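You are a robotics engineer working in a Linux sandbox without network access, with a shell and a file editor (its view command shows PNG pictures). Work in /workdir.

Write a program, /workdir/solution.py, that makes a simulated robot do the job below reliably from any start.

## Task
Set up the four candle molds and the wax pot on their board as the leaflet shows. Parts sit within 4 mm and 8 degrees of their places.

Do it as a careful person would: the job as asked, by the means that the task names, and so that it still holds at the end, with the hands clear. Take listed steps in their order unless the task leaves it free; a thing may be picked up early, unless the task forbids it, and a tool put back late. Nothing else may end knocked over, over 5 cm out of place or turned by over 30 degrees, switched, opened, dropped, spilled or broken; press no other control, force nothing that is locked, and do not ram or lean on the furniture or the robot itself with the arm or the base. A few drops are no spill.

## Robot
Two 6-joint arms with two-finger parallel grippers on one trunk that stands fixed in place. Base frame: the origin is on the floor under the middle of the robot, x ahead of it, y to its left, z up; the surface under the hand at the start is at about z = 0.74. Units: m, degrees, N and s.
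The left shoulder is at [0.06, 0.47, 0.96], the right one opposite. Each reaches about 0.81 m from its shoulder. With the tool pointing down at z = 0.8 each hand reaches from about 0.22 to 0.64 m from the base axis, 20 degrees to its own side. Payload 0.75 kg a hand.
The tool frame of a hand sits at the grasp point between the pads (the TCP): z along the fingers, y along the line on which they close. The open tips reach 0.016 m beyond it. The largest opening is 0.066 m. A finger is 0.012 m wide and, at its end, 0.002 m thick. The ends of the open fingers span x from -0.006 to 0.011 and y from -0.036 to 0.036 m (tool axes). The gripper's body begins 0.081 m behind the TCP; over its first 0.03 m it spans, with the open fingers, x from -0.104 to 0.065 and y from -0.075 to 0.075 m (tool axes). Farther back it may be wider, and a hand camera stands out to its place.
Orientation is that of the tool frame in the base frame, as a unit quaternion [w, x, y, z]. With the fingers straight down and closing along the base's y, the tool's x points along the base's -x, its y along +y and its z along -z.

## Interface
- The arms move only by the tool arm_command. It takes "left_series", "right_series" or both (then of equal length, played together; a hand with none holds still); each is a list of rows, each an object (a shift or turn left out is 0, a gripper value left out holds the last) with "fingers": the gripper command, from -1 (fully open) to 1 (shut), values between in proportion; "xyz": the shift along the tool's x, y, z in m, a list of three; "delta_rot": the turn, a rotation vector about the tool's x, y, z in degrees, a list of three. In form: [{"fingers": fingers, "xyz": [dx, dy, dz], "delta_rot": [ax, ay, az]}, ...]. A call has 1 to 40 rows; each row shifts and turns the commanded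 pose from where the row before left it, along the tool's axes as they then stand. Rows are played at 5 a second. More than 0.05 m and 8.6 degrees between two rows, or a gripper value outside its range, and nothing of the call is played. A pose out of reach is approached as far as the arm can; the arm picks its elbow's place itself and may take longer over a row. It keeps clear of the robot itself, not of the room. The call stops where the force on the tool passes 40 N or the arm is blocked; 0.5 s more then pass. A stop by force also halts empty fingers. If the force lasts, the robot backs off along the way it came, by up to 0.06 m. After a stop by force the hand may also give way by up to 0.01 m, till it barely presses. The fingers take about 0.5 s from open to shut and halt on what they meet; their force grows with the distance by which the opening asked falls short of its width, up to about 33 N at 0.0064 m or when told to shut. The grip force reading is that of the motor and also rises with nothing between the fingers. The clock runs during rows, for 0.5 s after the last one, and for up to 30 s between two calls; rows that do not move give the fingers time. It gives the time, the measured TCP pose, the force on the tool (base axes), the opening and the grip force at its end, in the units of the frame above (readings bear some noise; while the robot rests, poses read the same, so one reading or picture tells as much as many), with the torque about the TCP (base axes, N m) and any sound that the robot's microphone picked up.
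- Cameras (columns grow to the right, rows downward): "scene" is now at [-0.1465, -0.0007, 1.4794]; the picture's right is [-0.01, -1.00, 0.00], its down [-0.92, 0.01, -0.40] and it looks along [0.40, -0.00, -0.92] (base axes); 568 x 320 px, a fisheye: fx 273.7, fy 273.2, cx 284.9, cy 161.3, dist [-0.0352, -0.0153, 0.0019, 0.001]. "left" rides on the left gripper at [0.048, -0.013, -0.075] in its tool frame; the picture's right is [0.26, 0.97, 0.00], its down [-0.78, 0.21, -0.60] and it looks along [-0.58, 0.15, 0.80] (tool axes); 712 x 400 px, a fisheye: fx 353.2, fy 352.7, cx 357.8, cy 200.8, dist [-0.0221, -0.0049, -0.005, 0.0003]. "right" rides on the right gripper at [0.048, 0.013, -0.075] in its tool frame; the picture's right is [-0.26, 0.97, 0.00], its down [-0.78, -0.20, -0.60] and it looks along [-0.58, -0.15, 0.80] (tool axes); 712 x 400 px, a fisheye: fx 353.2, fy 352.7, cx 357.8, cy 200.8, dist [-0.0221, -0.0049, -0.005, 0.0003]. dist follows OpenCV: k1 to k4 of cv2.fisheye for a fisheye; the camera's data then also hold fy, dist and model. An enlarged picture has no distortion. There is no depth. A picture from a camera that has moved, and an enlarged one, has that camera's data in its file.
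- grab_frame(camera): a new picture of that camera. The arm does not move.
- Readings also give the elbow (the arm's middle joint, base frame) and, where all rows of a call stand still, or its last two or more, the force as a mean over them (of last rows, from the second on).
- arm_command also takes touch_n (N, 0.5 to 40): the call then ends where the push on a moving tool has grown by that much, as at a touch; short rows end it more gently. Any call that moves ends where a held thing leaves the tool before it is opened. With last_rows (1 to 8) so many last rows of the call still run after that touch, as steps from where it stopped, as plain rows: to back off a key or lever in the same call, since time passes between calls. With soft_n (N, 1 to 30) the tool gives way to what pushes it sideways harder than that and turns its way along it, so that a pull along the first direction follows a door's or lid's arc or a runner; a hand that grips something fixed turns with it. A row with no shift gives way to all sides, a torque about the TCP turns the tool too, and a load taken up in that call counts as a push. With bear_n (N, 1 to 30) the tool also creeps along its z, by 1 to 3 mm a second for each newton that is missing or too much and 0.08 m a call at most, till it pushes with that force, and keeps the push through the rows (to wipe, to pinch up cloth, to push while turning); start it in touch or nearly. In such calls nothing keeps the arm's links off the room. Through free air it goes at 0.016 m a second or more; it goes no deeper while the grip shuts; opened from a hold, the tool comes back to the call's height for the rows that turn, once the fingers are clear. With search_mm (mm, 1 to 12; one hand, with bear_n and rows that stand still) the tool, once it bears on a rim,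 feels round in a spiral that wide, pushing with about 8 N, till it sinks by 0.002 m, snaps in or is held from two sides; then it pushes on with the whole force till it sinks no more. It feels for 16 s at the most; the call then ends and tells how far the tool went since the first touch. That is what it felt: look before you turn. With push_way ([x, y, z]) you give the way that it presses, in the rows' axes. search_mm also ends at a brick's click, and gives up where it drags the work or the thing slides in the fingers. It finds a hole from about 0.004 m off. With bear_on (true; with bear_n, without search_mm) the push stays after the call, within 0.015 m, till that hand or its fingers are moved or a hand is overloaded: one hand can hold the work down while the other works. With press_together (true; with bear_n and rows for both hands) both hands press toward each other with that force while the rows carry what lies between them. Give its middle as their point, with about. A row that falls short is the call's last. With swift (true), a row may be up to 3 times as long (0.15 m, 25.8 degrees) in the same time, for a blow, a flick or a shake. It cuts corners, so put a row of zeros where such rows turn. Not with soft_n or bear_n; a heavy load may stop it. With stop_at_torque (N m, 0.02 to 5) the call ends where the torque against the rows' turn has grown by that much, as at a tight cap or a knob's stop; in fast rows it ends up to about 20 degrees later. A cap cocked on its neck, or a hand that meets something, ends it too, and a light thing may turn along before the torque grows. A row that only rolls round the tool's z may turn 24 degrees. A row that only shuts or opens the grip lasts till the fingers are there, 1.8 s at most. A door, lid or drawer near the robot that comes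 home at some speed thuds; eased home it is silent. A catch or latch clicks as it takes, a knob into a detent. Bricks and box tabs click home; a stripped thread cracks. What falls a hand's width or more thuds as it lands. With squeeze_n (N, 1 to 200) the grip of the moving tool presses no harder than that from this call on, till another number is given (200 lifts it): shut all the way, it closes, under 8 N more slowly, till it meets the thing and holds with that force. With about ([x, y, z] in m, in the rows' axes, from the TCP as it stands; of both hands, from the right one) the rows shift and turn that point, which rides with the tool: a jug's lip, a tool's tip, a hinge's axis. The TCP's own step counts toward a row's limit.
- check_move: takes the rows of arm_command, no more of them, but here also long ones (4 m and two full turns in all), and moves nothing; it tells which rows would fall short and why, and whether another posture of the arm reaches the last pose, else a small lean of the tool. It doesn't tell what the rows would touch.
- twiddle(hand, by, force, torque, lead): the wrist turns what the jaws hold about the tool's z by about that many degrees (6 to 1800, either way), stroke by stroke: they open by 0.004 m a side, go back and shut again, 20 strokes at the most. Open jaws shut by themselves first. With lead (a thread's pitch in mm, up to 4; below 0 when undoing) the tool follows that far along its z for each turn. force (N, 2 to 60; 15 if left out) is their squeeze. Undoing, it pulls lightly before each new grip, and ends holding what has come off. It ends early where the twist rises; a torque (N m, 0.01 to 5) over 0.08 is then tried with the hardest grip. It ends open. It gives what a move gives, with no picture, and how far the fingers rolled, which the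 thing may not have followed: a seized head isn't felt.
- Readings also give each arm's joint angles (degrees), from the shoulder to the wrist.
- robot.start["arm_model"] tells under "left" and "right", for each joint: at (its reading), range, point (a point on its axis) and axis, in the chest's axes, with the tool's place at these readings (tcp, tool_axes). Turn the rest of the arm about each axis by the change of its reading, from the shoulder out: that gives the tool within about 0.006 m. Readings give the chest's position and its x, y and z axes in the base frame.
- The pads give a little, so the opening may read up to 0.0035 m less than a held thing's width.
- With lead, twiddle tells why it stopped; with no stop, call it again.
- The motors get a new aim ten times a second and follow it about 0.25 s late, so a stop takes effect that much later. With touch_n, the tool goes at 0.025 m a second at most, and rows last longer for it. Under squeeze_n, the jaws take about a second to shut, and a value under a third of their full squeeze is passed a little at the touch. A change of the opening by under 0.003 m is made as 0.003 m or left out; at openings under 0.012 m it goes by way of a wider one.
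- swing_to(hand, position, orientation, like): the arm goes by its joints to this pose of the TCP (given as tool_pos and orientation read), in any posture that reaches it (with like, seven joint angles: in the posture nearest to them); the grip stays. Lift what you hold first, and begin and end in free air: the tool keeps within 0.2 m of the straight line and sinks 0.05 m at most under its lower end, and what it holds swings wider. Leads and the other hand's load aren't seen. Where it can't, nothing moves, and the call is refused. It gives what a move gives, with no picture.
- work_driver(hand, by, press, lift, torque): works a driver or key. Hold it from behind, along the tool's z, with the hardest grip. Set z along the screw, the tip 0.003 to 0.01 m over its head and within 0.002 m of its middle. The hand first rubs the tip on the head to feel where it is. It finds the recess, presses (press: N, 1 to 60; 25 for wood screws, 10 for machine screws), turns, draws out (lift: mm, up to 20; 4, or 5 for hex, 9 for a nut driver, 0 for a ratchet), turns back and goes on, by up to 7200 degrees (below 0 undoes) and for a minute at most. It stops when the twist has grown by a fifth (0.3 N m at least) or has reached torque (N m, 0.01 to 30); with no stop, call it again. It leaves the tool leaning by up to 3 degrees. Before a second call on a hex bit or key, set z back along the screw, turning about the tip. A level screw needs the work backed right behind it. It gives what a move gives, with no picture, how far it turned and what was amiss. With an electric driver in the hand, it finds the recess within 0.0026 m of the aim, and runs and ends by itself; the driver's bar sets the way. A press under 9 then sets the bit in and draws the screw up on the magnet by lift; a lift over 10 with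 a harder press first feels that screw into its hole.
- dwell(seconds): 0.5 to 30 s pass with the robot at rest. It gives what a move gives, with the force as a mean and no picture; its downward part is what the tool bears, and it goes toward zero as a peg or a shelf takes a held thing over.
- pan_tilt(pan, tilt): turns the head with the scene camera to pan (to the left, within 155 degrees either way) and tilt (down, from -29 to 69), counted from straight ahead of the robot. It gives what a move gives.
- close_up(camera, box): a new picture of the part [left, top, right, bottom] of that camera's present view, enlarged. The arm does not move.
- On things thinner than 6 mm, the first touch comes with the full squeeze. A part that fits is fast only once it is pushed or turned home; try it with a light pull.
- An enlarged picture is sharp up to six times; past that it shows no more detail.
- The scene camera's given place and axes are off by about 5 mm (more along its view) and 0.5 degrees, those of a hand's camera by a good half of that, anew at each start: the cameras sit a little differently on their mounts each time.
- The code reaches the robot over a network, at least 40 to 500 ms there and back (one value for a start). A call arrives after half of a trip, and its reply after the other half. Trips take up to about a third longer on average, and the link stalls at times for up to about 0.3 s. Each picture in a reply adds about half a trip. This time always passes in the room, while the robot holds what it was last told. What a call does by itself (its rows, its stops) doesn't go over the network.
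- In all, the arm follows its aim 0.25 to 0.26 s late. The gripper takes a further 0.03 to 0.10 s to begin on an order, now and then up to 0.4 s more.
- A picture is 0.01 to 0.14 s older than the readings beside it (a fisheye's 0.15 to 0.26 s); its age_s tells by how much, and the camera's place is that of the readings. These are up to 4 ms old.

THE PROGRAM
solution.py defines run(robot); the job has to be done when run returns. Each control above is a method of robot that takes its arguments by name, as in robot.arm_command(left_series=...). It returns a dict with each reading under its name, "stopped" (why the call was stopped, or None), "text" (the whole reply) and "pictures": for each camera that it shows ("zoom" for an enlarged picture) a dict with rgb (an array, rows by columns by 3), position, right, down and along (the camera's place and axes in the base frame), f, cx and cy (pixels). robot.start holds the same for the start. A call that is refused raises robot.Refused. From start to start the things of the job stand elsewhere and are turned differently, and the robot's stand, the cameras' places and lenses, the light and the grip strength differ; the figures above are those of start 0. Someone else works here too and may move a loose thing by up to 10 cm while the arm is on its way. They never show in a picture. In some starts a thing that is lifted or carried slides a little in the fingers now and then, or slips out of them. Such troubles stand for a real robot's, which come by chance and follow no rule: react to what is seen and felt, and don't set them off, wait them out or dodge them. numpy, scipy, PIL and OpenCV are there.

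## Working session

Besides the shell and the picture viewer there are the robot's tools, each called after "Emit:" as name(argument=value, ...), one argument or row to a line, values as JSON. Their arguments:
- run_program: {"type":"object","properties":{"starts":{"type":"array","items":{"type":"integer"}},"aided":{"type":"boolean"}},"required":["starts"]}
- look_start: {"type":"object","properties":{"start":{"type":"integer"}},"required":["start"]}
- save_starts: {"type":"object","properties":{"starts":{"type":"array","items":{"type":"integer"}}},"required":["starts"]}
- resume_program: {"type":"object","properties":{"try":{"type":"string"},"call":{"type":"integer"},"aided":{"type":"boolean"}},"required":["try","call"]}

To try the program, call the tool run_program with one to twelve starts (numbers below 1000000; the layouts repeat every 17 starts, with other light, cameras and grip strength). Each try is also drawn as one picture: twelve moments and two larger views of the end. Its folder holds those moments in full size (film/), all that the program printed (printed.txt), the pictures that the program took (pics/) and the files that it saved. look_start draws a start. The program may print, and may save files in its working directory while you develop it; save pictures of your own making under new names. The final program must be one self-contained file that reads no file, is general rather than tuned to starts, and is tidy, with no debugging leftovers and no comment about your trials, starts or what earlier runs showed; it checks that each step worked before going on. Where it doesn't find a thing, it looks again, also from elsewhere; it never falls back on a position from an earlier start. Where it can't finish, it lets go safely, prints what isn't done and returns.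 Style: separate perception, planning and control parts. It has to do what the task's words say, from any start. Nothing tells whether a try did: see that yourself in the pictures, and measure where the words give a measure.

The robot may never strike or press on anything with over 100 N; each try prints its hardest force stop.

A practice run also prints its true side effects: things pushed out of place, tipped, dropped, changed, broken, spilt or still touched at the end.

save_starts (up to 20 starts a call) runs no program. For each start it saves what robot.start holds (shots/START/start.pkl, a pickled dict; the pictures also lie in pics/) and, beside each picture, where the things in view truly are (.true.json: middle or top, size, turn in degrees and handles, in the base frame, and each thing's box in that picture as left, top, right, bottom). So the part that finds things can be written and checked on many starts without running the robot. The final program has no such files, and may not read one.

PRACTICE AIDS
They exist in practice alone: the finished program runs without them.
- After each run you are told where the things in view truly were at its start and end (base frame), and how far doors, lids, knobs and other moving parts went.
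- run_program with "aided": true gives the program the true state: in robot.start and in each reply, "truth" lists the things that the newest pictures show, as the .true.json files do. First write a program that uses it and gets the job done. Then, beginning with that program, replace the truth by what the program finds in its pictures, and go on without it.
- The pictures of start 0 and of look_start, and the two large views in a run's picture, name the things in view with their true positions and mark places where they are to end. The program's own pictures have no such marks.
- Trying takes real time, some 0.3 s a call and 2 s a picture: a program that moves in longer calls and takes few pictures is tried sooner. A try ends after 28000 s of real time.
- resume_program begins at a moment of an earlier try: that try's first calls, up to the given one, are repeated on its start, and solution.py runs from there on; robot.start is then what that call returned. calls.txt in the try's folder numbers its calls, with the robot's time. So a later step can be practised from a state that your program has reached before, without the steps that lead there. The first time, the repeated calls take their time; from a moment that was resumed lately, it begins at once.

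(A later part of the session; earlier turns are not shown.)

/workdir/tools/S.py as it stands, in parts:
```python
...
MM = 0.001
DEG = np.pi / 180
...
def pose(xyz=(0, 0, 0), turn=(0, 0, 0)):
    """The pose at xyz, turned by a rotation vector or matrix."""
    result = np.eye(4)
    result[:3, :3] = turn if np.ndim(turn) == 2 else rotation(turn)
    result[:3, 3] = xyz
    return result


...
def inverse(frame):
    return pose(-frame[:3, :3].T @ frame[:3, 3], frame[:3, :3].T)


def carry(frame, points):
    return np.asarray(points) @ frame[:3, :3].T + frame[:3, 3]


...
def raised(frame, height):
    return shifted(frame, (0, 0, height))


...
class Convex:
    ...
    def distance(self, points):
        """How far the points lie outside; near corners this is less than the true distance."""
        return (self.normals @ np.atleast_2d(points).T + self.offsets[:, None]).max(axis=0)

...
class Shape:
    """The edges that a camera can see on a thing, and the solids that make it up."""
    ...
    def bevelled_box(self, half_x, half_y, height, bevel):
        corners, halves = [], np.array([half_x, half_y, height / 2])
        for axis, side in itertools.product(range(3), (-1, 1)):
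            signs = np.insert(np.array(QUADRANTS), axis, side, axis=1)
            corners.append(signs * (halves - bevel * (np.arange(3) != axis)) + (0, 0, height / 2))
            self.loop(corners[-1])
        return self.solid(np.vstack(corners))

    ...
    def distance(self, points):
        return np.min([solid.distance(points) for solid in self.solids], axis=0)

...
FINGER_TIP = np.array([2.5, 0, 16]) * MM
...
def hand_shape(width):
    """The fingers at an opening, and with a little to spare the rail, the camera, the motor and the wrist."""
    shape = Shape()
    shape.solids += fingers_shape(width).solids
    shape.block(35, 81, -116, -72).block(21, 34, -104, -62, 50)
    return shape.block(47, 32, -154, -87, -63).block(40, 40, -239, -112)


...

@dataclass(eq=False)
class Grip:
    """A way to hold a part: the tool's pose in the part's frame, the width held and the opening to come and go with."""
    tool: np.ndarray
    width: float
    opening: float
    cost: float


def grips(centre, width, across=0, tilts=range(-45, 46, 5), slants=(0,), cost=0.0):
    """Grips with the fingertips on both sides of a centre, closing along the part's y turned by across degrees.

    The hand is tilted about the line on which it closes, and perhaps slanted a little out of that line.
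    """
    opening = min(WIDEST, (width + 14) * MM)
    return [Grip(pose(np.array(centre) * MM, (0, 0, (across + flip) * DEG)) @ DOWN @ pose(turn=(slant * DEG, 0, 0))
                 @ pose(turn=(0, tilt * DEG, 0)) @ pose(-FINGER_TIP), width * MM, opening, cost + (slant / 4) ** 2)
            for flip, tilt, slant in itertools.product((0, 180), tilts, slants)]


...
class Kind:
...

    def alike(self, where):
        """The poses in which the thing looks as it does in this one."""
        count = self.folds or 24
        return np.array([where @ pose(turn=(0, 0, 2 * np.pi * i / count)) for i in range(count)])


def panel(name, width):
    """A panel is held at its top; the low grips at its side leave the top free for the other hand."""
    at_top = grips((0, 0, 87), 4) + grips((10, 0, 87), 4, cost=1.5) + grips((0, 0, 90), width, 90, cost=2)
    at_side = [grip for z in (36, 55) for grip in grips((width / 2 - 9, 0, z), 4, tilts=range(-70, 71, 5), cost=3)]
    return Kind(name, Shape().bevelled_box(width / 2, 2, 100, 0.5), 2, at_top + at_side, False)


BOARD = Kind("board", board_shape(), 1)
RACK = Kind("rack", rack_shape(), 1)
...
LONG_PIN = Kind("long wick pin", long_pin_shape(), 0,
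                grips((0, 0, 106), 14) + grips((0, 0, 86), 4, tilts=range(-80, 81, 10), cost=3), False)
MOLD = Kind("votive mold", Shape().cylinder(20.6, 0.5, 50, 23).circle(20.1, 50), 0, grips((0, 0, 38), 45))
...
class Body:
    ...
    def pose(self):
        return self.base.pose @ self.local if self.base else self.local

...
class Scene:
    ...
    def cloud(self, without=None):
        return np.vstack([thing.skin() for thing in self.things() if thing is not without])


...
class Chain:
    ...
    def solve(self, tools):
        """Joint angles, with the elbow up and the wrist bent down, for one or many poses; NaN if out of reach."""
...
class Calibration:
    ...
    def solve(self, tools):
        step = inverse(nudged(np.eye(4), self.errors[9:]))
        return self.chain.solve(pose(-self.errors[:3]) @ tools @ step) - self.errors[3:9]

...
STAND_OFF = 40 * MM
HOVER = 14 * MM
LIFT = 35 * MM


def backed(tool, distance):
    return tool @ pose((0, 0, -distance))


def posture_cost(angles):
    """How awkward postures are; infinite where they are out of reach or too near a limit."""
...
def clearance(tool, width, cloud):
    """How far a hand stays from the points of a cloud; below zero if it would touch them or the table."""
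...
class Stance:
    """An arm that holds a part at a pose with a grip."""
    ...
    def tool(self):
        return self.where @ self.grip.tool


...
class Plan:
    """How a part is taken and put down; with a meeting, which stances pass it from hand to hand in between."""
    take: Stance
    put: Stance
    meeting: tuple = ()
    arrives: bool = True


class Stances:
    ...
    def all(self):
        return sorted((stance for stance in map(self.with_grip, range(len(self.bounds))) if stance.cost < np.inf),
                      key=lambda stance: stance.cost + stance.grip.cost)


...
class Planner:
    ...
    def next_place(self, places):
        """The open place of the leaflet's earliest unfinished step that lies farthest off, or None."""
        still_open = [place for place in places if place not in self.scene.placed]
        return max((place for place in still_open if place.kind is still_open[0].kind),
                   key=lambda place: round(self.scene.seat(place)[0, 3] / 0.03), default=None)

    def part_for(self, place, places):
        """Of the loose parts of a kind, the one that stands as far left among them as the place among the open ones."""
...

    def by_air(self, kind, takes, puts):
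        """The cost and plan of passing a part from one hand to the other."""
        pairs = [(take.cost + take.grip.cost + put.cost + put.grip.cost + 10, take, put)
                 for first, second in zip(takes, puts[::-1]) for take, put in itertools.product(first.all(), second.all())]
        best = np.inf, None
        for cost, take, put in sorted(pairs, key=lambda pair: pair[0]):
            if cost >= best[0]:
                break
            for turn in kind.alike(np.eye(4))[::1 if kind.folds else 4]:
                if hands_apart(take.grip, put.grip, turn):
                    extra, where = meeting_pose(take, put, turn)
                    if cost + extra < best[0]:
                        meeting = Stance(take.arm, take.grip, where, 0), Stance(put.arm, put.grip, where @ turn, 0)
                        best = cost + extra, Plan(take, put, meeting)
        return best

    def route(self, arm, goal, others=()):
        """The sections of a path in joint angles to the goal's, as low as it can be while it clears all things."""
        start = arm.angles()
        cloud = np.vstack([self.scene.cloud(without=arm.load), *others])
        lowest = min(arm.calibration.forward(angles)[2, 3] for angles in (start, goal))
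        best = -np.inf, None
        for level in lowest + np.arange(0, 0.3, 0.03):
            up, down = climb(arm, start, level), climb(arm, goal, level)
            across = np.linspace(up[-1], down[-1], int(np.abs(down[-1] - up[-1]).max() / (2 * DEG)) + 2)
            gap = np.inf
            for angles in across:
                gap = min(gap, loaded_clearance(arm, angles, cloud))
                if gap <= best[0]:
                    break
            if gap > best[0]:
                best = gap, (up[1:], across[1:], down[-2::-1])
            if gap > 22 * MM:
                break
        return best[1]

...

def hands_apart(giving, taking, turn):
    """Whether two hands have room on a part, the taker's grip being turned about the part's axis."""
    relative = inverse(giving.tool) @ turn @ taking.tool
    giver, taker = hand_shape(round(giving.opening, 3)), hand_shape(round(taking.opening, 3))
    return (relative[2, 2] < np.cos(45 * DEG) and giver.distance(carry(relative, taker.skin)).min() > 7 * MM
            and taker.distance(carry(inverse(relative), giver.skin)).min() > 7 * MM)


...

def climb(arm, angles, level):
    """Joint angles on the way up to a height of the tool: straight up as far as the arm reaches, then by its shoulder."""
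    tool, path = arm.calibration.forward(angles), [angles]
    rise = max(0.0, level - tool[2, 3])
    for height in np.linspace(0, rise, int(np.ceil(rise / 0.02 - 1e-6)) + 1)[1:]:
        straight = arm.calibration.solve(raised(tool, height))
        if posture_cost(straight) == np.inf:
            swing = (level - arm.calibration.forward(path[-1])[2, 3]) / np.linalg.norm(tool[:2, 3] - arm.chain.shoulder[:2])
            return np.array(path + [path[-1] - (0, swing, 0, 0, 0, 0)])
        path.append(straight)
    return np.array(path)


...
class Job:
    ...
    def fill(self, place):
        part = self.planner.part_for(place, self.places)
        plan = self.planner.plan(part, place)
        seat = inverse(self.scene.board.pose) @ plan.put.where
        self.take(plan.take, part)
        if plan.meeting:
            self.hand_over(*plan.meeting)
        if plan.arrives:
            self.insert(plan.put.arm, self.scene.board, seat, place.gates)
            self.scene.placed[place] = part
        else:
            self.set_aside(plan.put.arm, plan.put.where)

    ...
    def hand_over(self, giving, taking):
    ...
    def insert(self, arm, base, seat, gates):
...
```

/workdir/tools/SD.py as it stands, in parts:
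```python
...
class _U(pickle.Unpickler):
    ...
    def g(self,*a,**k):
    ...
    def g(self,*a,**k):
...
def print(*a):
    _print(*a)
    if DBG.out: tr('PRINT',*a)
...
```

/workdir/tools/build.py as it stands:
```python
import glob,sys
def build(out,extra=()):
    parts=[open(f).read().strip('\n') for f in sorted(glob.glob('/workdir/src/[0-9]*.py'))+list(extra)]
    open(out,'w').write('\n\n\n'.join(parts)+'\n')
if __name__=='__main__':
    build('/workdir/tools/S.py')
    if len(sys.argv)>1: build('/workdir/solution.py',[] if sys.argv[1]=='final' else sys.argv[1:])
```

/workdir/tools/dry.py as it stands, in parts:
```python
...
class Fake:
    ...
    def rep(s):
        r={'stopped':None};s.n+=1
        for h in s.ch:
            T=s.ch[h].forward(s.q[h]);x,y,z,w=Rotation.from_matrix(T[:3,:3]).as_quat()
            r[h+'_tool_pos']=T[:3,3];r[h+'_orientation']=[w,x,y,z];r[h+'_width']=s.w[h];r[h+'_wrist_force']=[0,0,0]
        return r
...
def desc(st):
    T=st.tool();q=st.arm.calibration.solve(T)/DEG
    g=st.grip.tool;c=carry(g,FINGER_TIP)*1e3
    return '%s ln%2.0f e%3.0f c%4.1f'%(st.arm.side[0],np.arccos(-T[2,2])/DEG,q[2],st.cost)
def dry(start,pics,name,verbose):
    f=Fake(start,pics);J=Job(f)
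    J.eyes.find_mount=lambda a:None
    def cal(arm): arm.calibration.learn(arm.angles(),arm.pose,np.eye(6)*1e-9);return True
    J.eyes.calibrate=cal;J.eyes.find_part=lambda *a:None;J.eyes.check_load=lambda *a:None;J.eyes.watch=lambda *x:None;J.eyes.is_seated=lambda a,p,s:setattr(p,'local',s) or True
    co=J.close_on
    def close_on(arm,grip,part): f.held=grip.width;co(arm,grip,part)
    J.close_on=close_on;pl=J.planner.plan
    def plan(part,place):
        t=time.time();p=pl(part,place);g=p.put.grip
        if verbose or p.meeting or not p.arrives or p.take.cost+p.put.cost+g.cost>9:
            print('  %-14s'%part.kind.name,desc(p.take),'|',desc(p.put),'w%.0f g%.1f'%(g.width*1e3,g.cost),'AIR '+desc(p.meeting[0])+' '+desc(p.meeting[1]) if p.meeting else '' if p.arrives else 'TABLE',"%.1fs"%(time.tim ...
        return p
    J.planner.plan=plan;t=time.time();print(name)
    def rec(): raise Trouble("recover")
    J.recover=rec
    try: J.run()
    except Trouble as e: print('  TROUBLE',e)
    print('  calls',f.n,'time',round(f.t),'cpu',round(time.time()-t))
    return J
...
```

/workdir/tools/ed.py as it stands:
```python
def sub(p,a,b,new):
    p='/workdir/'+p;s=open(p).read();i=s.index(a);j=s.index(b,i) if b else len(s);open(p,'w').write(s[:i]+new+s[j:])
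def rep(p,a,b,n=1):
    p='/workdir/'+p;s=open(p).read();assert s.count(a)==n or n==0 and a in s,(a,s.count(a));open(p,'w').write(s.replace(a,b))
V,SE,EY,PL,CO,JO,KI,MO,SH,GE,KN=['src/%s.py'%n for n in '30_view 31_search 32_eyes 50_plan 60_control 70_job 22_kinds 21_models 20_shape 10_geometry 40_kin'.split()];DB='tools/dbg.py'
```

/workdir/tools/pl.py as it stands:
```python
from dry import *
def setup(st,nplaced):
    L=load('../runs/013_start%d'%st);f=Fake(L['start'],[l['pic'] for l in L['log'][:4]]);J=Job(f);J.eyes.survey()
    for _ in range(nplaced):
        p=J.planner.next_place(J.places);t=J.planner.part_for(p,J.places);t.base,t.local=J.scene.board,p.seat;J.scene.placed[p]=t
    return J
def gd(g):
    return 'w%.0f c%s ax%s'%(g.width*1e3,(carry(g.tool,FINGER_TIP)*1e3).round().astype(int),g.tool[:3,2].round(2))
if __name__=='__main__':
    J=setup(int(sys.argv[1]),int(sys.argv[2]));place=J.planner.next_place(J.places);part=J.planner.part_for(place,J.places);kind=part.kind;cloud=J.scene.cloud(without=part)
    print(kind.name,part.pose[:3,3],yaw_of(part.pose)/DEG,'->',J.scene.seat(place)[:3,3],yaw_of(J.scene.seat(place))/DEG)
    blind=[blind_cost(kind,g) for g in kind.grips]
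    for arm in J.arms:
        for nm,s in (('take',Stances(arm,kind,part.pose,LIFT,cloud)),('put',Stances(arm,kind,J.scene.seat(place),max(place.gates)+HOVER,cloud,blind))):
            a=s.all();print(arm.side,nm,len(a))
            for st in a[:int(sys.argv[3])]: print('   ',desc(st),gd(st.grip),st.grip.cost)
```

```bash
cd /workdir/tools; cat > /tmp/e5.py <<'EOF'
import sys; sys.path.insert(0,'/workdir/tools')
from ed import *
sub(KI,'@dataclass(eq=False)\nclass Kind','    def alike','''@dataclass(eq=False)
class Kind:
    """A kind of thing. It looks the same so many times in a turn as it has folds; a round one has none.

    The side grips serve to pass it from hand to hand, and to pick it up where it has fallen over.
    """
    name: str
    shape: Shape
    folds: int
    grips: list = ()
    side_grips: list = ()
    stands: bool = True

    def __post_init__(self):
        self.grips = [grip for grip in (*self.grips, *self.side_grips) if
                      hand_shape(round(grip.opening, 3)).distance(carry(inverse(grip.tool), self.shape.skin)).min() > 2 * MM]
        self.side_grips = [grip for grip in self.side_grips if grip in self.grips]

''')
sub(KI,'def panel(','BOARD =','''def panel(name, width):
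    at_top = grips((0, 0, 87), 4) + grips((0, 0, 90), width, 90, cost=2)
    low_down = grips((width / 2 - 10, 0, 45), 4, tilts=range(-70, 71, 5), cost=3)
    from_side = grips((width / 2 - 11, 0, 45), 4, tilts=(-110, -90, 90, 110), cost=1)
    return Kind(name, Shape().bevelled_box(width / 2, 2, 100, 0.5), 2, at_top + low_down, from_side, False)


''')
rep(KI,'''                grips((0, 0, 106), 14) + grips((0, 0, 86), 4, tilts=range(-80, 81, 10), cost=3), False)''',
'''                grips((0, 0, 106), 14) + grips((0, 0, 70), 4, tilts=range(-80, 81, 10), cost=3),
                grips((-3, 0, 70), 4, tilts=(-90, 90), cost=1) + grips((-3, 0, 40), 4, tilts=(-110, 110), cost=1), False)''')
rep(PL,'''    """How a part is taken and put down; with a meeting, which stances pass it from hand to hand in between."""
    take: Stance
    put: Stance
    meeting: tuple = ()''','''    """How a part is taken and put down, and the pairs of stances that pass it from hand to hand in between."""
    take: Stance
    put: Stance
    meetings: tuple = ()''')
sub(PL,'    def by_air(','    def route(','''    def by_air(self, kind, takes, puts):
        """The cost and plan of passing a part from hand to hand, by way of its side grips where once won't do."""
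        best, ends = (np.inf, None), {stances.arm: stances.all()[:16] for stances in puts}
        holds = [(take.cost + take.grip.cost, take, take, ()) for stances in takes for take in stances.all()]
        for _ in range(3):
            holds.sort(key=lambda hold: hold[0])
            for arm in self.arms:
                for put in ends[arm]:
                    cost, _, take, meetings = pass_on(kind, holds, put, best[0])
                    if cost < best[0]:
                        best = cost, Plan(take, put, meetings)
            holds = [pass_on(kind, holds, Stance(arm, grip, None, 0), best[0] - MEETING_COST)
                     for arm in self.arms for grip in kind.side_grips]
        return best

''')
sub(PL,'def hands_apart(','def climb(','''def pass_on(kind, holds, wanted, limit):
    """The cheapest way, under a limit, from one of the other arm's holds to a wanted stance.

    A hold is its cost, its stance, the stance that took the part, and the meetings since; the cheap ones come first.
    """
    best = np.inf, wanted, None, ()
    for cost, stance, take, meetings in holds:
        cost += MEETING_COST + wanted.cost + wanted.grip.cost
        if cost >= min(best[0], limit):
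            break
        if stance.arm is not wanted.arm:
            extra, pair = meeting(kind, stance.arm, stance.grip, wanted.arm, wanted.grip)
            if cost + extra < min(best[0], limit):
                best = cost + extra, wanted, take, (*meetings, pair)
    return best


@lru_cache(maxsize=None)
def meeting(kind, giver, giving, taker, taking):
    """The cost and stances of the easiest hand-over from one grip to another, each hand coming from its own side."""
    best = np.inf, None
    for turn in kind.alike(np.eye(4))[::1 if kind.folds else 6]:
        gap = gap_between_hands(giving, taking, turn)
        if gap > 12 * MM:
            wheres = MEETING_POSES @ pose(-carry(giving.tool, FINGER_TIP))
            costs, sides = (max(0, 30 * MM - gap) / (8 * MM)) ** 2, 0
            for arm, grip in ((giver, giving.tool), (taker, turn @ taking.tool)):
                tools = wheres @ grip
                costs = costs + sum(posture_cost(arm.calibration.solve(at)) for at in (tools, backed(tools, 2 * STAND_OFF)))
                costs = costs + (np.arccos(np.clip(-tools[:, 2, 2], -1, 1)) / (60 * DEG)) ** 2
                sides = sides + backed(tools, arm.chain.hand)[:, 1, 3] * np.sign(arm.chain.shoulder[1])
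            costs = np.where(sides > 0.2, costs / 2, np.inf)
            if costs.min() < best[0]:
                where = wheres[costs.argmin()]
                best = costs.min(), (Stance(giver, giving, where, 0), Stance(taker, taking, where @ turn, 0))
    return best


def gap_between_hands(giving, taking, turn):
    """How far two hands stay apart on a part, the taker's grip being turned about the part's axis."""
    relative = inverse(giving.tool) @ turn @ taking.tool
    if relative[2, 2] > np.cos(55 * DEG):
        return 0.0
    giver, taker = hand_shape(round(giving.opening, 3)), hand_shape(round(taking.opening, 3))
    return min(giver.distance(carry(relative, taker.skin)).min(), taker.distance(carry(inverse(relative), giver.skin)).min())


''')
rep(PL,'LIFT = 35 * MM\n','''LIFT = 35 * MM
MEETING_COST = 10
MEETING_POSES = np.array([pose((x, y, 0.94), turn) for x, y in ((0.33, 0), (0.42, 0), (0.37, -0.1), (0.37, 0.1))
                          for turn in Rotation.random(1000, 0).as_matrix()])
''')
rep(JO,'''        if plan.meeting:
            self.hand_over(*plan.meeting)
''','''        for giving, taking in plan.meetings:
            self.hand_over(giving, taking)
''')
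rep('tools/dry.py','p.meeting or','p.meetings or')
rep('tools/dry.py',"""'AIR '+desc(p.meeting[0])+' '+desc(p.meeting[1]) if p.meeting else""","""'AIR'+''.join('\\n        %s %s -> %s %s'%(qd(a),gd(a.grip),qd(b),gd(b.grip)) for a,b in p.meetings) if p.meetings else""")
rep('tools/dry.py','def dry(','''def qd(st): return '%s ln%.0f q%s'%(st.arm.side[0],np.arccos(-st.tool()[2,2])/DEG,(st.arm.calibration.solve(st.tool())/DEG).round().astype(int).tolist())
def gd(g): return 'w%.0f z%.0f t%.0f'%(g.width*1e3,carry(g.tool,FINGER_TIP)[2]*1e3,np.arccos(-g.tool[2,2])/DEG)
def dry(''')
EOF
python3 /tmp/e5.py; python3 build.py; python3 dry.py 0 21 28 | cut -c1-170
```

```text
21
  wide panel     l ln55 e118 c10.7 | r ln15 e 44 c 1.0 w4 g0.0 AIR
        l ln34 q[35, 29, 76, 34, 83, 79] w4 z45 t55 -> r ln36 q[64, 29, 70, -8, 46, 19] w4 z87 t15 10.1s
  wide panel     l ln10 e 86 c 0.2 | r ln 0 e 51 c 0.0 w4 g0.0 AIR
        l ln62 q[27, 34, 83, 60, 87, 53] w4 z87 t10 -> r ln39 q[69, 29, 77, -27, 43, 34] w4 z45 t110
        r ln97 q[37, 53, 73, 93, 98, 31] w4 z45 t110 -> l ln47 q[74, 12, 104, -54, 40, 49] w4 z45 t110
        l ln72 q[26, 38, 84, 68, 91, 43] w4 z45 t110 -> r ln40 q[71, 31, 71, -33, 50, 35] w4 z87 t0 4.8s
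  narrow panel   l ln10 e 55 c 0.2 | r ln15 e 53 c 1.1 w4 g0.0 AIR
        l ln46 q[71, 40, 62, -41, 50, 35] w4 z87 t10 -> r ln60 q[23, 33, 87, 60, 82, 37] w4 z45 t110
        r ln35 q[59, 38, 60, 12, 48, -17] w4 z45 t110 -> l ln105 q[22, 46, 103, 100, 101, 34] w4 z45 t110
        l ln49 q[37, 43, 57, 50, 76, -58] w4 z45 t110 -> r ln55 q[32, 30, 84, 62, 63, 109] w4 z87 t15 10.2s
  narrow panel   l ln60 e112 c10.3 | r ln10 e 63 c 0.2 w4 g0.0 AIR
        l ln39 q[34, 30, 77, 39, 84, 76] w4 z45 t60 -> r ln31 q[63, 33, 61, -5, 55, 17] w4 z87 t10 4.1s
  collar         l ln 0 e 83 c 0.0 | l ln 0 e 47 c 0.0 w25 g0.0 TABLE 0.4s
  bridge         l ln10 e 96 c 0.2 | l ln10 e 42 c 0.3 w16 g0.0 TABLE 3.6s
  long wick pin  l ln50 e 91 c 4.1 | r ln25 e 64 c 1.5 w14 g0.0 AIR
        l ln46 q[49, 50, 43, 44, 70, 131] w4 z70 t50 -> r ln36 q[34, 18, 88, 38, 70, 123] w14 z106 t25 24.8s
  votive mold    r ln 0 e 94 c 0.0 | r ln 0 e 75 c 0.0 w45 g0.0 TABLE 0.7s
  votive mold    r ln35 e 66 c 2.1 | r ln35 e 41 c 9.1 w45 g0.0  1.3s
Setback: no hand can bring the wick bar to its place
  TROUBLE recover
  calls 386 time 1207 cpu 105
28
  wide panel     l ln20 e 88 c 0.6 | r ln25 e 43 c 3.4 w59 g2.0 AIR
        l ln36 q[60, 37, 63, 5, 44, 5] w4 z87 t20 -> r ln55 q[24, 34, 80, 51, 89, 71] w4 z45 t110
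        r ln35 q[59, 38, 60, 12, 48, -17] w4 z45 t110 -> l ln105 q[20, 47, 103, 99, 102, 33] w4 z45 t110
        l ln73 q[25, 34, 90, 72, 86, -90] w4 z45 t110 -> r ln36 q[57, 28, 74, 14, 44, -89] w59 z90 t25 11.0s
  wide panel     l ln35 e 59 c 2.5 | r ln35 e 32 c 5.5 w4 g0.0 AIR
        l ln33 q[48, 33, 69, 34, 74, 128] w4 z45 t35 -> r ln45 q[43, 18, 92, 49, 55, 123] w4 z87 t35 1.4s
  narrow panel   l ln40 e 59 c 3.6 | r ln30 e 59 c 9.2 w4 g0.0 AIR
        l ln37 q[34, 23, 86, 39, 72, 74] w4 z45 t40 -> r ln33 q[65, 35, 57, -11, 56, 13] w4 z87 t30 9.4s
  narrow panel   l ln55 e138 c 9.9 | r ln20 e 50 c 2.8 w4 g0.0 AIR
        l ln52 q[36, 48, 51, 53, 82, 80] w4 z45 t55 -> r ln23 q[54, 28, 65, -4, 64, 0] w4 z87 t20 1.6s
  collar         l ln 0 e 83 c 0.0 | l ln 0 e 86 c 0.0 w25 g0.0 TABLE 0.3s
  bridge         l ln10 e130 c 1.2 | l ln10 e 64 c 0.2 w16 g0.0 TABLE 2.3s
  bridge         r ln23 e 61 c 0.9 | r ln23 e 31 c 9.4 w16 g7.6  2.7s
  long wick pin  l ln50 e 94 c 4.1 | r ln30 e 56 c 3.2 w14 g0.0 AIR
        l ln46 q[49, 50, 43, 44, 70, 131] w4 z70 t50 -> r ln41 q[32, 16, 92, 44, 66, 118] w14 z106 t30 23.9s
  votive mold    r ln45 e 69 c 3.6 | r ln45 e 57 c 6.3 w45 g0.0  0.6s
  wick bar       r ln 0 e 71 c 0.0 | r ln 0 e 58 c 0.0 w16 g0.0 TABLE 2.1s
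  wick bar       r ln25 e 93 c 4.6 | r ln25 e 36 c 5.6 w16 g0.0  0.0s
  wick bar       r ln35 e104 c 4.8 | r ln35 e 33 c 7.8 w16 g0.0  0.1s
  wax pot        r ln 0 e105 c 0.0 | r ln 0 e 79 c 0.0 w55 g0.0 TABLE 0.6s
  calls 452 time 1398 cpu 115
```

```bash
cd /workdir/tools; python3 pl.py 21 14 5; python3 pl.py 21 15 5; python3 pl.py 21 16 5
```

```text
wick bar [ 0.393 -0.344  0.74 ] 104.69063280546341 -> [ 0.595 -0.035  0.794] 171.06571542573332
left take 0
left put 0
right take 60
    r ln10 e118 c 0.6 w16 c[ 0  0 11] ax[-0.17  0.   -0.98] 0.0
    r ln10 e118 c 0.6 w16 c[ 0  0 11] ax[ 0.17 -0.   -0.98] 0.0
    r ln10 e118 c 0.6 w16 c[ 0  0 11] ax[ 0.17  0.   -0.98] 0.0
    r ln10 e118 c 0.6 w16 c[ 0  0 11] ax[-0.17  0.   -0.98] 0.0
    r ln 5 e119 c 0.6 w16 c[ 0  0 11] ax[-0.09  0.   -1.  ] 0.0
right put 0
wick bar [ 0.398 -0.141  0.74 ] 2.0908466240733055 -> [0.606 0.032 0.794] 171.06571542573332
left take 8
    l ln40 e 44 c 3.7 w58 c[ 0  0 11] ax[ 0.    0.64 -0.77] 2.0
    l ln40 e 44 c 3.7 w58 c[ 0  0 11] ax[-0.   -0.64 -0.77] 2.0
    l ln40 e 46 c 4.0 w58 c[ 0  0 11] ax[ 0.    0.64 -0.77] 2.0
    l ln40 e 46 c 4.0 w58 c[ 0  0 11] ax[-0.   -0.64 -0.77] 2.0
    l ln45 e 50 c 5.7 w58 c[ 0  0 11] ax[ 0.    0.71 -0.71] 2.0
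left put 10
    l ln40 e 41 c 7.9 w16 c[ 0  0 11] ax[ 0.64  0.   -0.77] 0.0
    l ln40 e 41 c 7.9 w16 c[ 0  0 11] ax[-0.64  0.   -0.77] 0.0
    l ln35 e 33 c 8.1 w16 c[ 0  0 11] ax[-0.57  0.   -0.82] 0.0
    l ln35 e 33 c 8.1 w16 c[ 0  0 11] ax[ 0.57 -0.   -0.82] 0.0
    l ln40 e 43 c 8.1 w16 c[ 0  0 11] ax[-0.64  0.   -0.77] 0.0
right take 76
    r ln 0 e 88 c 0.0 w16 c[ 0  0 11] ax[ 0.  0. -1.] 0.0
    r ln 0 e 88 c 0.0 w16 c[ 0  0 11] ax[ 0.  0. -1.] 0.0
    r ln 5 e 84 c 0.0 w16 c[ 0  0 11] ax[-0.09  0.   -1.  ] 0.0
    r ln 5 e 84 c 0.0 w16 c[ 0  0 11] ax[ 0.09 -0.   -1.  ] 0.0
    r ln 5 e 92 c 0.1 w16 c[ 0  0 11] ax[ 0.09  0.   -1.  ] 0.0
right put 0
wick bar [ 0.471 -0.363  0.74 ] 76.92698624036993 -> [ 0.585 -0.103  0.794] 171.06571542573332
left take 0
left put 0
right take 68
    r ln 5 e 99 c 0.1 w16 c[ 0  0 11] ax[-0.09  0.   -1.  ] 0.0
    r ln 5 e 99 c 0.1 w16 c[ 0  0 11] ax[ 0.09 -0.   -1.  ] 0.0
    r ln 0 e102 c 0.1 w16 c[ 0  0 11] ax[ 0.  0. -1.] 0.0
    r ln 0 e102 c 0.1 w16 c[ 0  0 11] ax[ 0.  0. -1.] 0.0
    r ln10 e 97 c 0.2 w16 c[ 0  0 11] ax[-0.17  0.   -0.98] 0.0
right put 24
    r ln25 e 46 c 5.0 w16 c[ 0  0 11] ax[-0.42  0.   -0.91] 0.0
    r ln25 e 46 c 5.0 w16 c[ 0  0 11] ax[ 0.42 -0.   -0.91] 0.0
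    r ln20 e 37 c 5.0 w16 c[ 0  0 11] ax[-0.34  0.   -0.94] 0.0
    r ln20 e 37 c 5.0 w16 c[ 0  0 11] ax[ 0.34 -0.   -0.94] 0.0
    r ln25 e 44 c 5.2 w16 c[ 0  0 11] ax[ 0.42  0.   -0.91] 0.0
```

```bash
cd /workdir/tools; cat > t42.py <<'EOF'
from pl import *
J=setup(int(sys.argv[1]),int(sys.argv[2]));place=J.planner.next_place(J.places);part=J.planner.part_for(place,J.places);kind=part.kind;cloud=J.scene.cloud(without=part)
seat=J.scene.seat(place);print(seat[:3,3])
for arm in J.arms:
  for g in kind.grips:
    if g.tool[0,0]+g.tool[1,0]>0:
      for w in kind.alike(seat):
        T=w@g.tool
        q=[arm.calibration.solve(x)/DEG for x in (T,raised(T,max(place.gates)+HOVER),backed(T,STAND_OFF))]
        if np.isfinite(q[0]).all(): print(arm.side[0],gd(g),q[0].round(),[x[2].round() for x in q[1:]],'%.1f %.1f'%(clearance(T,g.opening,cloud)*1e3,clearance(T,g.width,cloud)*1e3))
EOF
python3 t42.py 21 14
```

```text
[ 0.595 -0.035  0.794]
r w16 c[ 0  0 11] ax[-0.71  0.   -0.71] [ 50.  70.  28. -43.  62.  73.] [np.float64(25.0), np.float64(41.0)] 2.9 2.8
r w16 c[ 0  0 11] ax[ 0.64 -0.   -0.77] [  49.   74.   19.  -36.   68. -114.] [np.float64(nan), np.float64(35.0)] 3.2 3.4
r w16 c[ 0  0 11] ax[ 0.71 -0.   -0.71] [  50.   70.   30.  -44.   61. -106.] [np.float64(28.0), np.float64(42.0)] 3.1 2.9
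r w58 c[ 0  0 11] ax[-0.   -0.71 -0.71] [ 29.  64.  40.  44.  53. -72.] [np.float64(39.0), np.float64(51.0)] -8.3 -8.3
r w58 c[ 0  0 11] ax[-0.   -0.64 -0.77] [ 30.  67.  33.  36.  58. -64.] [np.float64(29.0), np.float64(44.0)] -9.4 -9.4
r w58 c[ 0  0 11] ax[-0.   -0.57 -0.82] [ 31.  74.  17.  28.  68. -56.] [np.float64(nan), np.float64(35.0)] -5.8 -5.8
r w58 c[ 0  0 11] ax[ 0.    0.57 -0.82] [ 31.  71.  24.  29.  65. 122.] [np.float64(nan), np.float64(38.0)] -28.8 -28.8
r w58 c[ 0  0 11] ax[ 0.    0.64 -0.77] [ 30.  66.  35.  37.  57. 114.] [np.float64(32.0), np.float64(46.0)] -30.1 -30.1
r w58 c[ 0  0 11] ax[ 0.    0.71 -0.71] [ 29.  64.  42.  45.  52. 106.] [np.float64(41.0), np.float64(52.0)] -30.1 -30.1
```

```bash
cd /workdir; wc -l src/*; cat src/00_head.py src/10_geometry.py src/20_shape.py
```

```text
   19 src/00_head.py
   98 src/10_geometry.py
  129 src/20_shape.py
  107 src/21_models.py
  105 src/22_kinds.py
  332 src/30_view.py
  100 src/31_search.py
  208 src/32_eyes.py
  117 src/40_kin.py
  295 src/50_plan.py
  133 src/60_control.py
  190 src/70_job.py
 1833 total
"""Sets up the candle mold set on its board, step by step as its leaflet shows.

Perception fits edge models of the parts to enlarged camera pictures and learns how far the arms' readings are off.
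Planning picks a hand and a grasp that reach and clear both ends of each move, with a hand-over where one arm can't.
Control steers the soft arms by their joint readings and sets the parts down under the eye of the cameras.
Lengths are in metres; a pose is a 4 x 4 matrix; a part's own frame has its origin in the middle of its foot.
"""
import itertools
from dataclasses import dataclass
from functools import cached_property, lru_cache

import cv2
import numpy as np
from scipy.spatial import ConvexHull, KDTree
from scipy.spatial.transform import Rotation

MM = 0.001
DEG = np.pi / 180
TABLE_Z = 0.74
# ======================================================================================================================
# Geometry
# ======================================================================================================================


def rotation(vector):
    return cv2.Rodrigues(np.array(vector, float))[0]


def pose(xyz=(0, 0, 0), turn=(0, 0, 0)):
    """The pose at xyz, turned by a rotation vector or matrix."""
    result = np.eye(4)
    result[:3, :3] = turn if np.ndim(turn) == 2 else rotation(turn)
    result[:3, 3] = xyz
    return result


def upright(x, y, z, yaw=0.0):
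    return pose((x, y, z), (0, 0, yaw))


def inverse(frame):
    return pose(-frame[:3, :3].T @ frame[:3, 3], frame[:3, :3].T)


def carry(frame, points):
    return np.asarray(points) @ frame[:3, :3].T + frame[:3, 3]


def shifted(frame, xyz):
    """The pose moved along the base's axes."""
    return pose(xyz) @ frame


def raised(frame, height):
    return shifted(frame, (0, 0, height))


def nudged(frame, step):
    """The pose moved by a shift and a rotation vector in its own axes."""
    return frame @ pose(step[:3], step[3:])


def step_between(start, end):
    """The step that nudges start into end."""
    change = inverse(start) @ end
    return np.concatenate([change[:3, 3], Rotation.from_matrix(change[:3, :3]).as_rotvec()])


def apart(first, second):
    """Distance and angle between two poses."""
    step = step_between(first, second)
    return np.linalg.norm(step[:3]), np.linalg.norm(step[3:])


def yaw_of(frame):
    return np.arctan2(frame[1, 0], frame[0, 0])


def lean_of(frame):
    return np.arccos(np.clip(frame[2, 2], -1, 1))


def wrapped(angle, period=2 * np.pi):
    return (angle + period / 2) % period - period / 2


def unit(vectors):
    return vectors / (np.linalg.norm(vectors, axis=-1, keepdims=True) + 1e-12)


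def spread(shift, turn):
    """Standard deviations of a pose, from millimetres and degrees (one value or three of each)."""
    return np.concatenate([np.ones(3) * shift * MM, np.ones(3) * turn * DEG])


class Convex:
    """A convex solid, kept as its bounding planes."""

    def __init__(self, corners):
        hull = ConvexHull(corners)
        planes = hull.equations[np.unique(hull.equations.round(6), axis=0, return_index=True)[1]]
        self.normals, self.offsets = planes[:, :3], planes[:, 3]
        self.corners = np.asarray(corners, float)[hull.vertices]
        self.faces = np.asarray(corners, float)[hull.simplices]

    def distance(self, points):
        """How far the points lie outside; near corners this is less than the true distance."""
        return (self.normals @ np.atleast_2d(points).T + self.offsets[:, None]).max(axis=0)

    def hides(self, eye, points, margin):
        """Which lines of sight from the eye to the points enter the solid, grown by the margin."""
        at_eye = self.normals @ eye + self.offsets - margin
        rate = self.normals @ (points - eye).T
        crossing = -at_eye[:, None] / np.where(np.abs(rate) < 1e-12, 1e-12, rate)
        enters = np.where(rate < 0, crossing, 0).max(axis=0)
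        leaves = np.where(rate >= 0, crossing, 1).min(axis=0)
        return (enters > 0) & (enters < np.minimum(leaves, 1))
# ======================================================================================================================
# Models of the things (their measures are in millimetres)
# ======================================================================================================================


class Shape:
    """The edges that a camera can see on a thing, and the solids that make it up."""

    def __init__(self, colour=None, spacing=1.5):
        self.colour, self.spacing = colour, spacing
        self.points, self.tangents = np.zeros((0, 3)), np.zeros((0, 3))
        self.rounds, self.solids = np.zeros((0, 8)), []

    def samples(self, points, tangents):
        self.points = np.vstack([self.points, points * MM])
        self.tangents = np.vstack([self.tangents, unit(np.broadcast_to(tangents, points.shape))])
        return self

    def line(self, start, end):
        start, end = np.array(start, float), np.array(end, float)
        length = np.linalg.norm(end - start)
        inset = min(0.25, 1.2 / length)
        fractions = np.linspace(inset, 1 - inset, max(3, round(length / self.spacing)))
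        return self.samples(start + fractions[:, None] * (end - start), end - start)

    def loop(self, corners):
        for start, end in zip(corners, np.roll(corners, -1, axis=0)):
            self.line(start, end)
        return self

    def rectangle(self, half_x, half_y, z, x=0.0, y=0.0):
        return self.loop([(x + i * half_x, y + j * half_y, z) for i, j in QUADRANTS])

    def circle(self, radius, z, x=0.0):
        angles = np.linspace(0, 2 * np.pi, max(16, round(2 * np.pi * radius / self.spacing)), endpoint=False)
        cos, sin, zero = np.cos(angles), np.sin(angles), 0 * angles
        return self.samples(np.c_[x + radius * cos, radius * sin, zero + z], np.c_[-sin, cos, zero])

    def solid(self, corners):
        self.solids.append(Convex(np.array(corners, float) * MM))
        return self

    def block(self, half_x, half_y, low, high, x=0.0, y=0.0):
        return self.solid([(x + i * half_x, y + j * half_y, z) for i, j in QUADRANTS for z in (low, high)])

    def uprights(self, half_x, half_y, low, high, x=0.0, y=0.0):
        for i, j in QUADRANTS:
            self.line((x + i * half_x, y + j * half_y, low), (x + i * half_x, y + j * half_y, high))
        return self

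    def box(self, half_x, half_y, low, high, x=0.0, y=0.0):
        self.rectangle(half_x, half_y, low, x, y).rectangle(half_x, half_y, high, x, y)
        return self.uprights(half_x, half_y, low, high, x, y).block(half_x, half_y, low, high, x, y)

    def bevelled_box(self, half_x, half_y, height, bevel):
        corners, halves = [], np.array([half_x, half_y, height / 2])
        for axis, side in itertools.product(range(3), (-1, 1)):
            signs = np.insert(np.array(QUADRANTS), axis, side, axis=1)
            corners.append(signs * (halves - bevel * (np.arange(3) != axis)) + (0, 0, height / 2))
            self.loop(corners[-1])
        return self.solid(np.vstack(corners))

    def rod(self, start, end, radius, end_radius=None):
        """A round solid, whose two outline edges depend on where it is seen from."""
        start, end, end_radius = np.array(start, float), np.array(end, float), end_radius or radius
        length, axis = np.linalg.norm(end - start), unit(end - start)
        flare = (end_radius - radius) / length
        for way in np.arange(1.5, length - 1.4, self.spacing):
            self.rounds = np.vstack([self.rounds, (*(start + way * axis) * MM, *axis, (radius + way * flare) * MM, flare)])
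        across = np.linalg.svd(axis[None])[2][1:]
        angles = np.linspace(0, 2 * np.pi, 24 if radius > 5 else 8, endpoint=False)
        ring = np.c_[np.cos(angles), np.sin(angles)] @ across
        return self.solid(np.vstack([start + radius * ring, end + end_radius * ring]))

    def cylinder(self, radius, low, high, top_radius=None):
        self.circle(radius, low).circle(top_radius or radius, high)
        return self.rod((0, 0, low), (0, 0, high), radius, top_radius)

    def edges(self, eye, most=10 ** 4):
        """Points and tangents of the edges that the thing doesn't hide itself from an eye in its frame."""
        centres, axes, radii, flares = np.split(self.rounds, (3, 6, 7), axis=1)
        along = ((eye - centres) * axes).sum(axis=1, keepdims=True)
        out = eye - centres - along * axes
        cos = np.clip((radii + flares * along) / (np.linalg.norm(out, axis=1, keepdims=True) + 1e-9), -1, 1)
        points, tangents, sideways = [self.points], [self.tangents], np.abs(cos[:, 0]) < 0.95
        for side in (-1, 1):
            radial = cos * unit(out) + side * np.sqrt(1 - cos ** 2) * np.cross(axes, unit(out))
            points.append((centres + radii * radial)[sideways])
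            tangents.append(unit(axes + flares * radial)[sideways])
        every = sum(map(len, points)) // most + 1
        points, tangents = np.vstack(points)[::every], np.vstack(tangents)[::every]
        seen = ~self.hides(eye, points, -0.15 * MM)
        return points[seen], tangents[seen]

    def hides(self, eye, points, margin):
        hidden = np.zeros(len(points), bool)
        for solid in self.solids:
            hidden |= solid.hides(eye, points, margin)
        return hidden

    def distance(self, points):
        return np.min([solid.distance(points) for solid in self.solids], axis=0)

    @cached_property
    def corners(self):
        return np.vstack([solid.corners for solid in self.solids])

    @cached_property
    def size(self):
        return np.ptp(self.corners, axis=0)

    @cached_property
    def middle(self):
        return (self.corners.min(axis=0) + self.corners.max(axis=0)) / 2

    @cached_property
    def skin(self):
        """Points all over the surface, some millimetres apart."""
        stride = np.clip(self.size.max() / 20, 3 * MM, 10 * MM)
        points = [self.corners, self.points]
        for face in np.vstack([solid.faces for solid in self.solids]):
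            count = int(np.linalg.norm(face - np.roll(face, 1, axis=0), axis=1).max() / stride) + 1
            i, j = np.tril_indices(count + 1)
            points.append(np.c_[count - i, i - j, j] @ face / count)
        points = np.vstack(points)
        return points[np.unique((points / stride).round(), axis=0, return_index=True)[1]]


QUADRANTS = ((1, 1), (-1, 1), (-1, -1), (1, -1))
```

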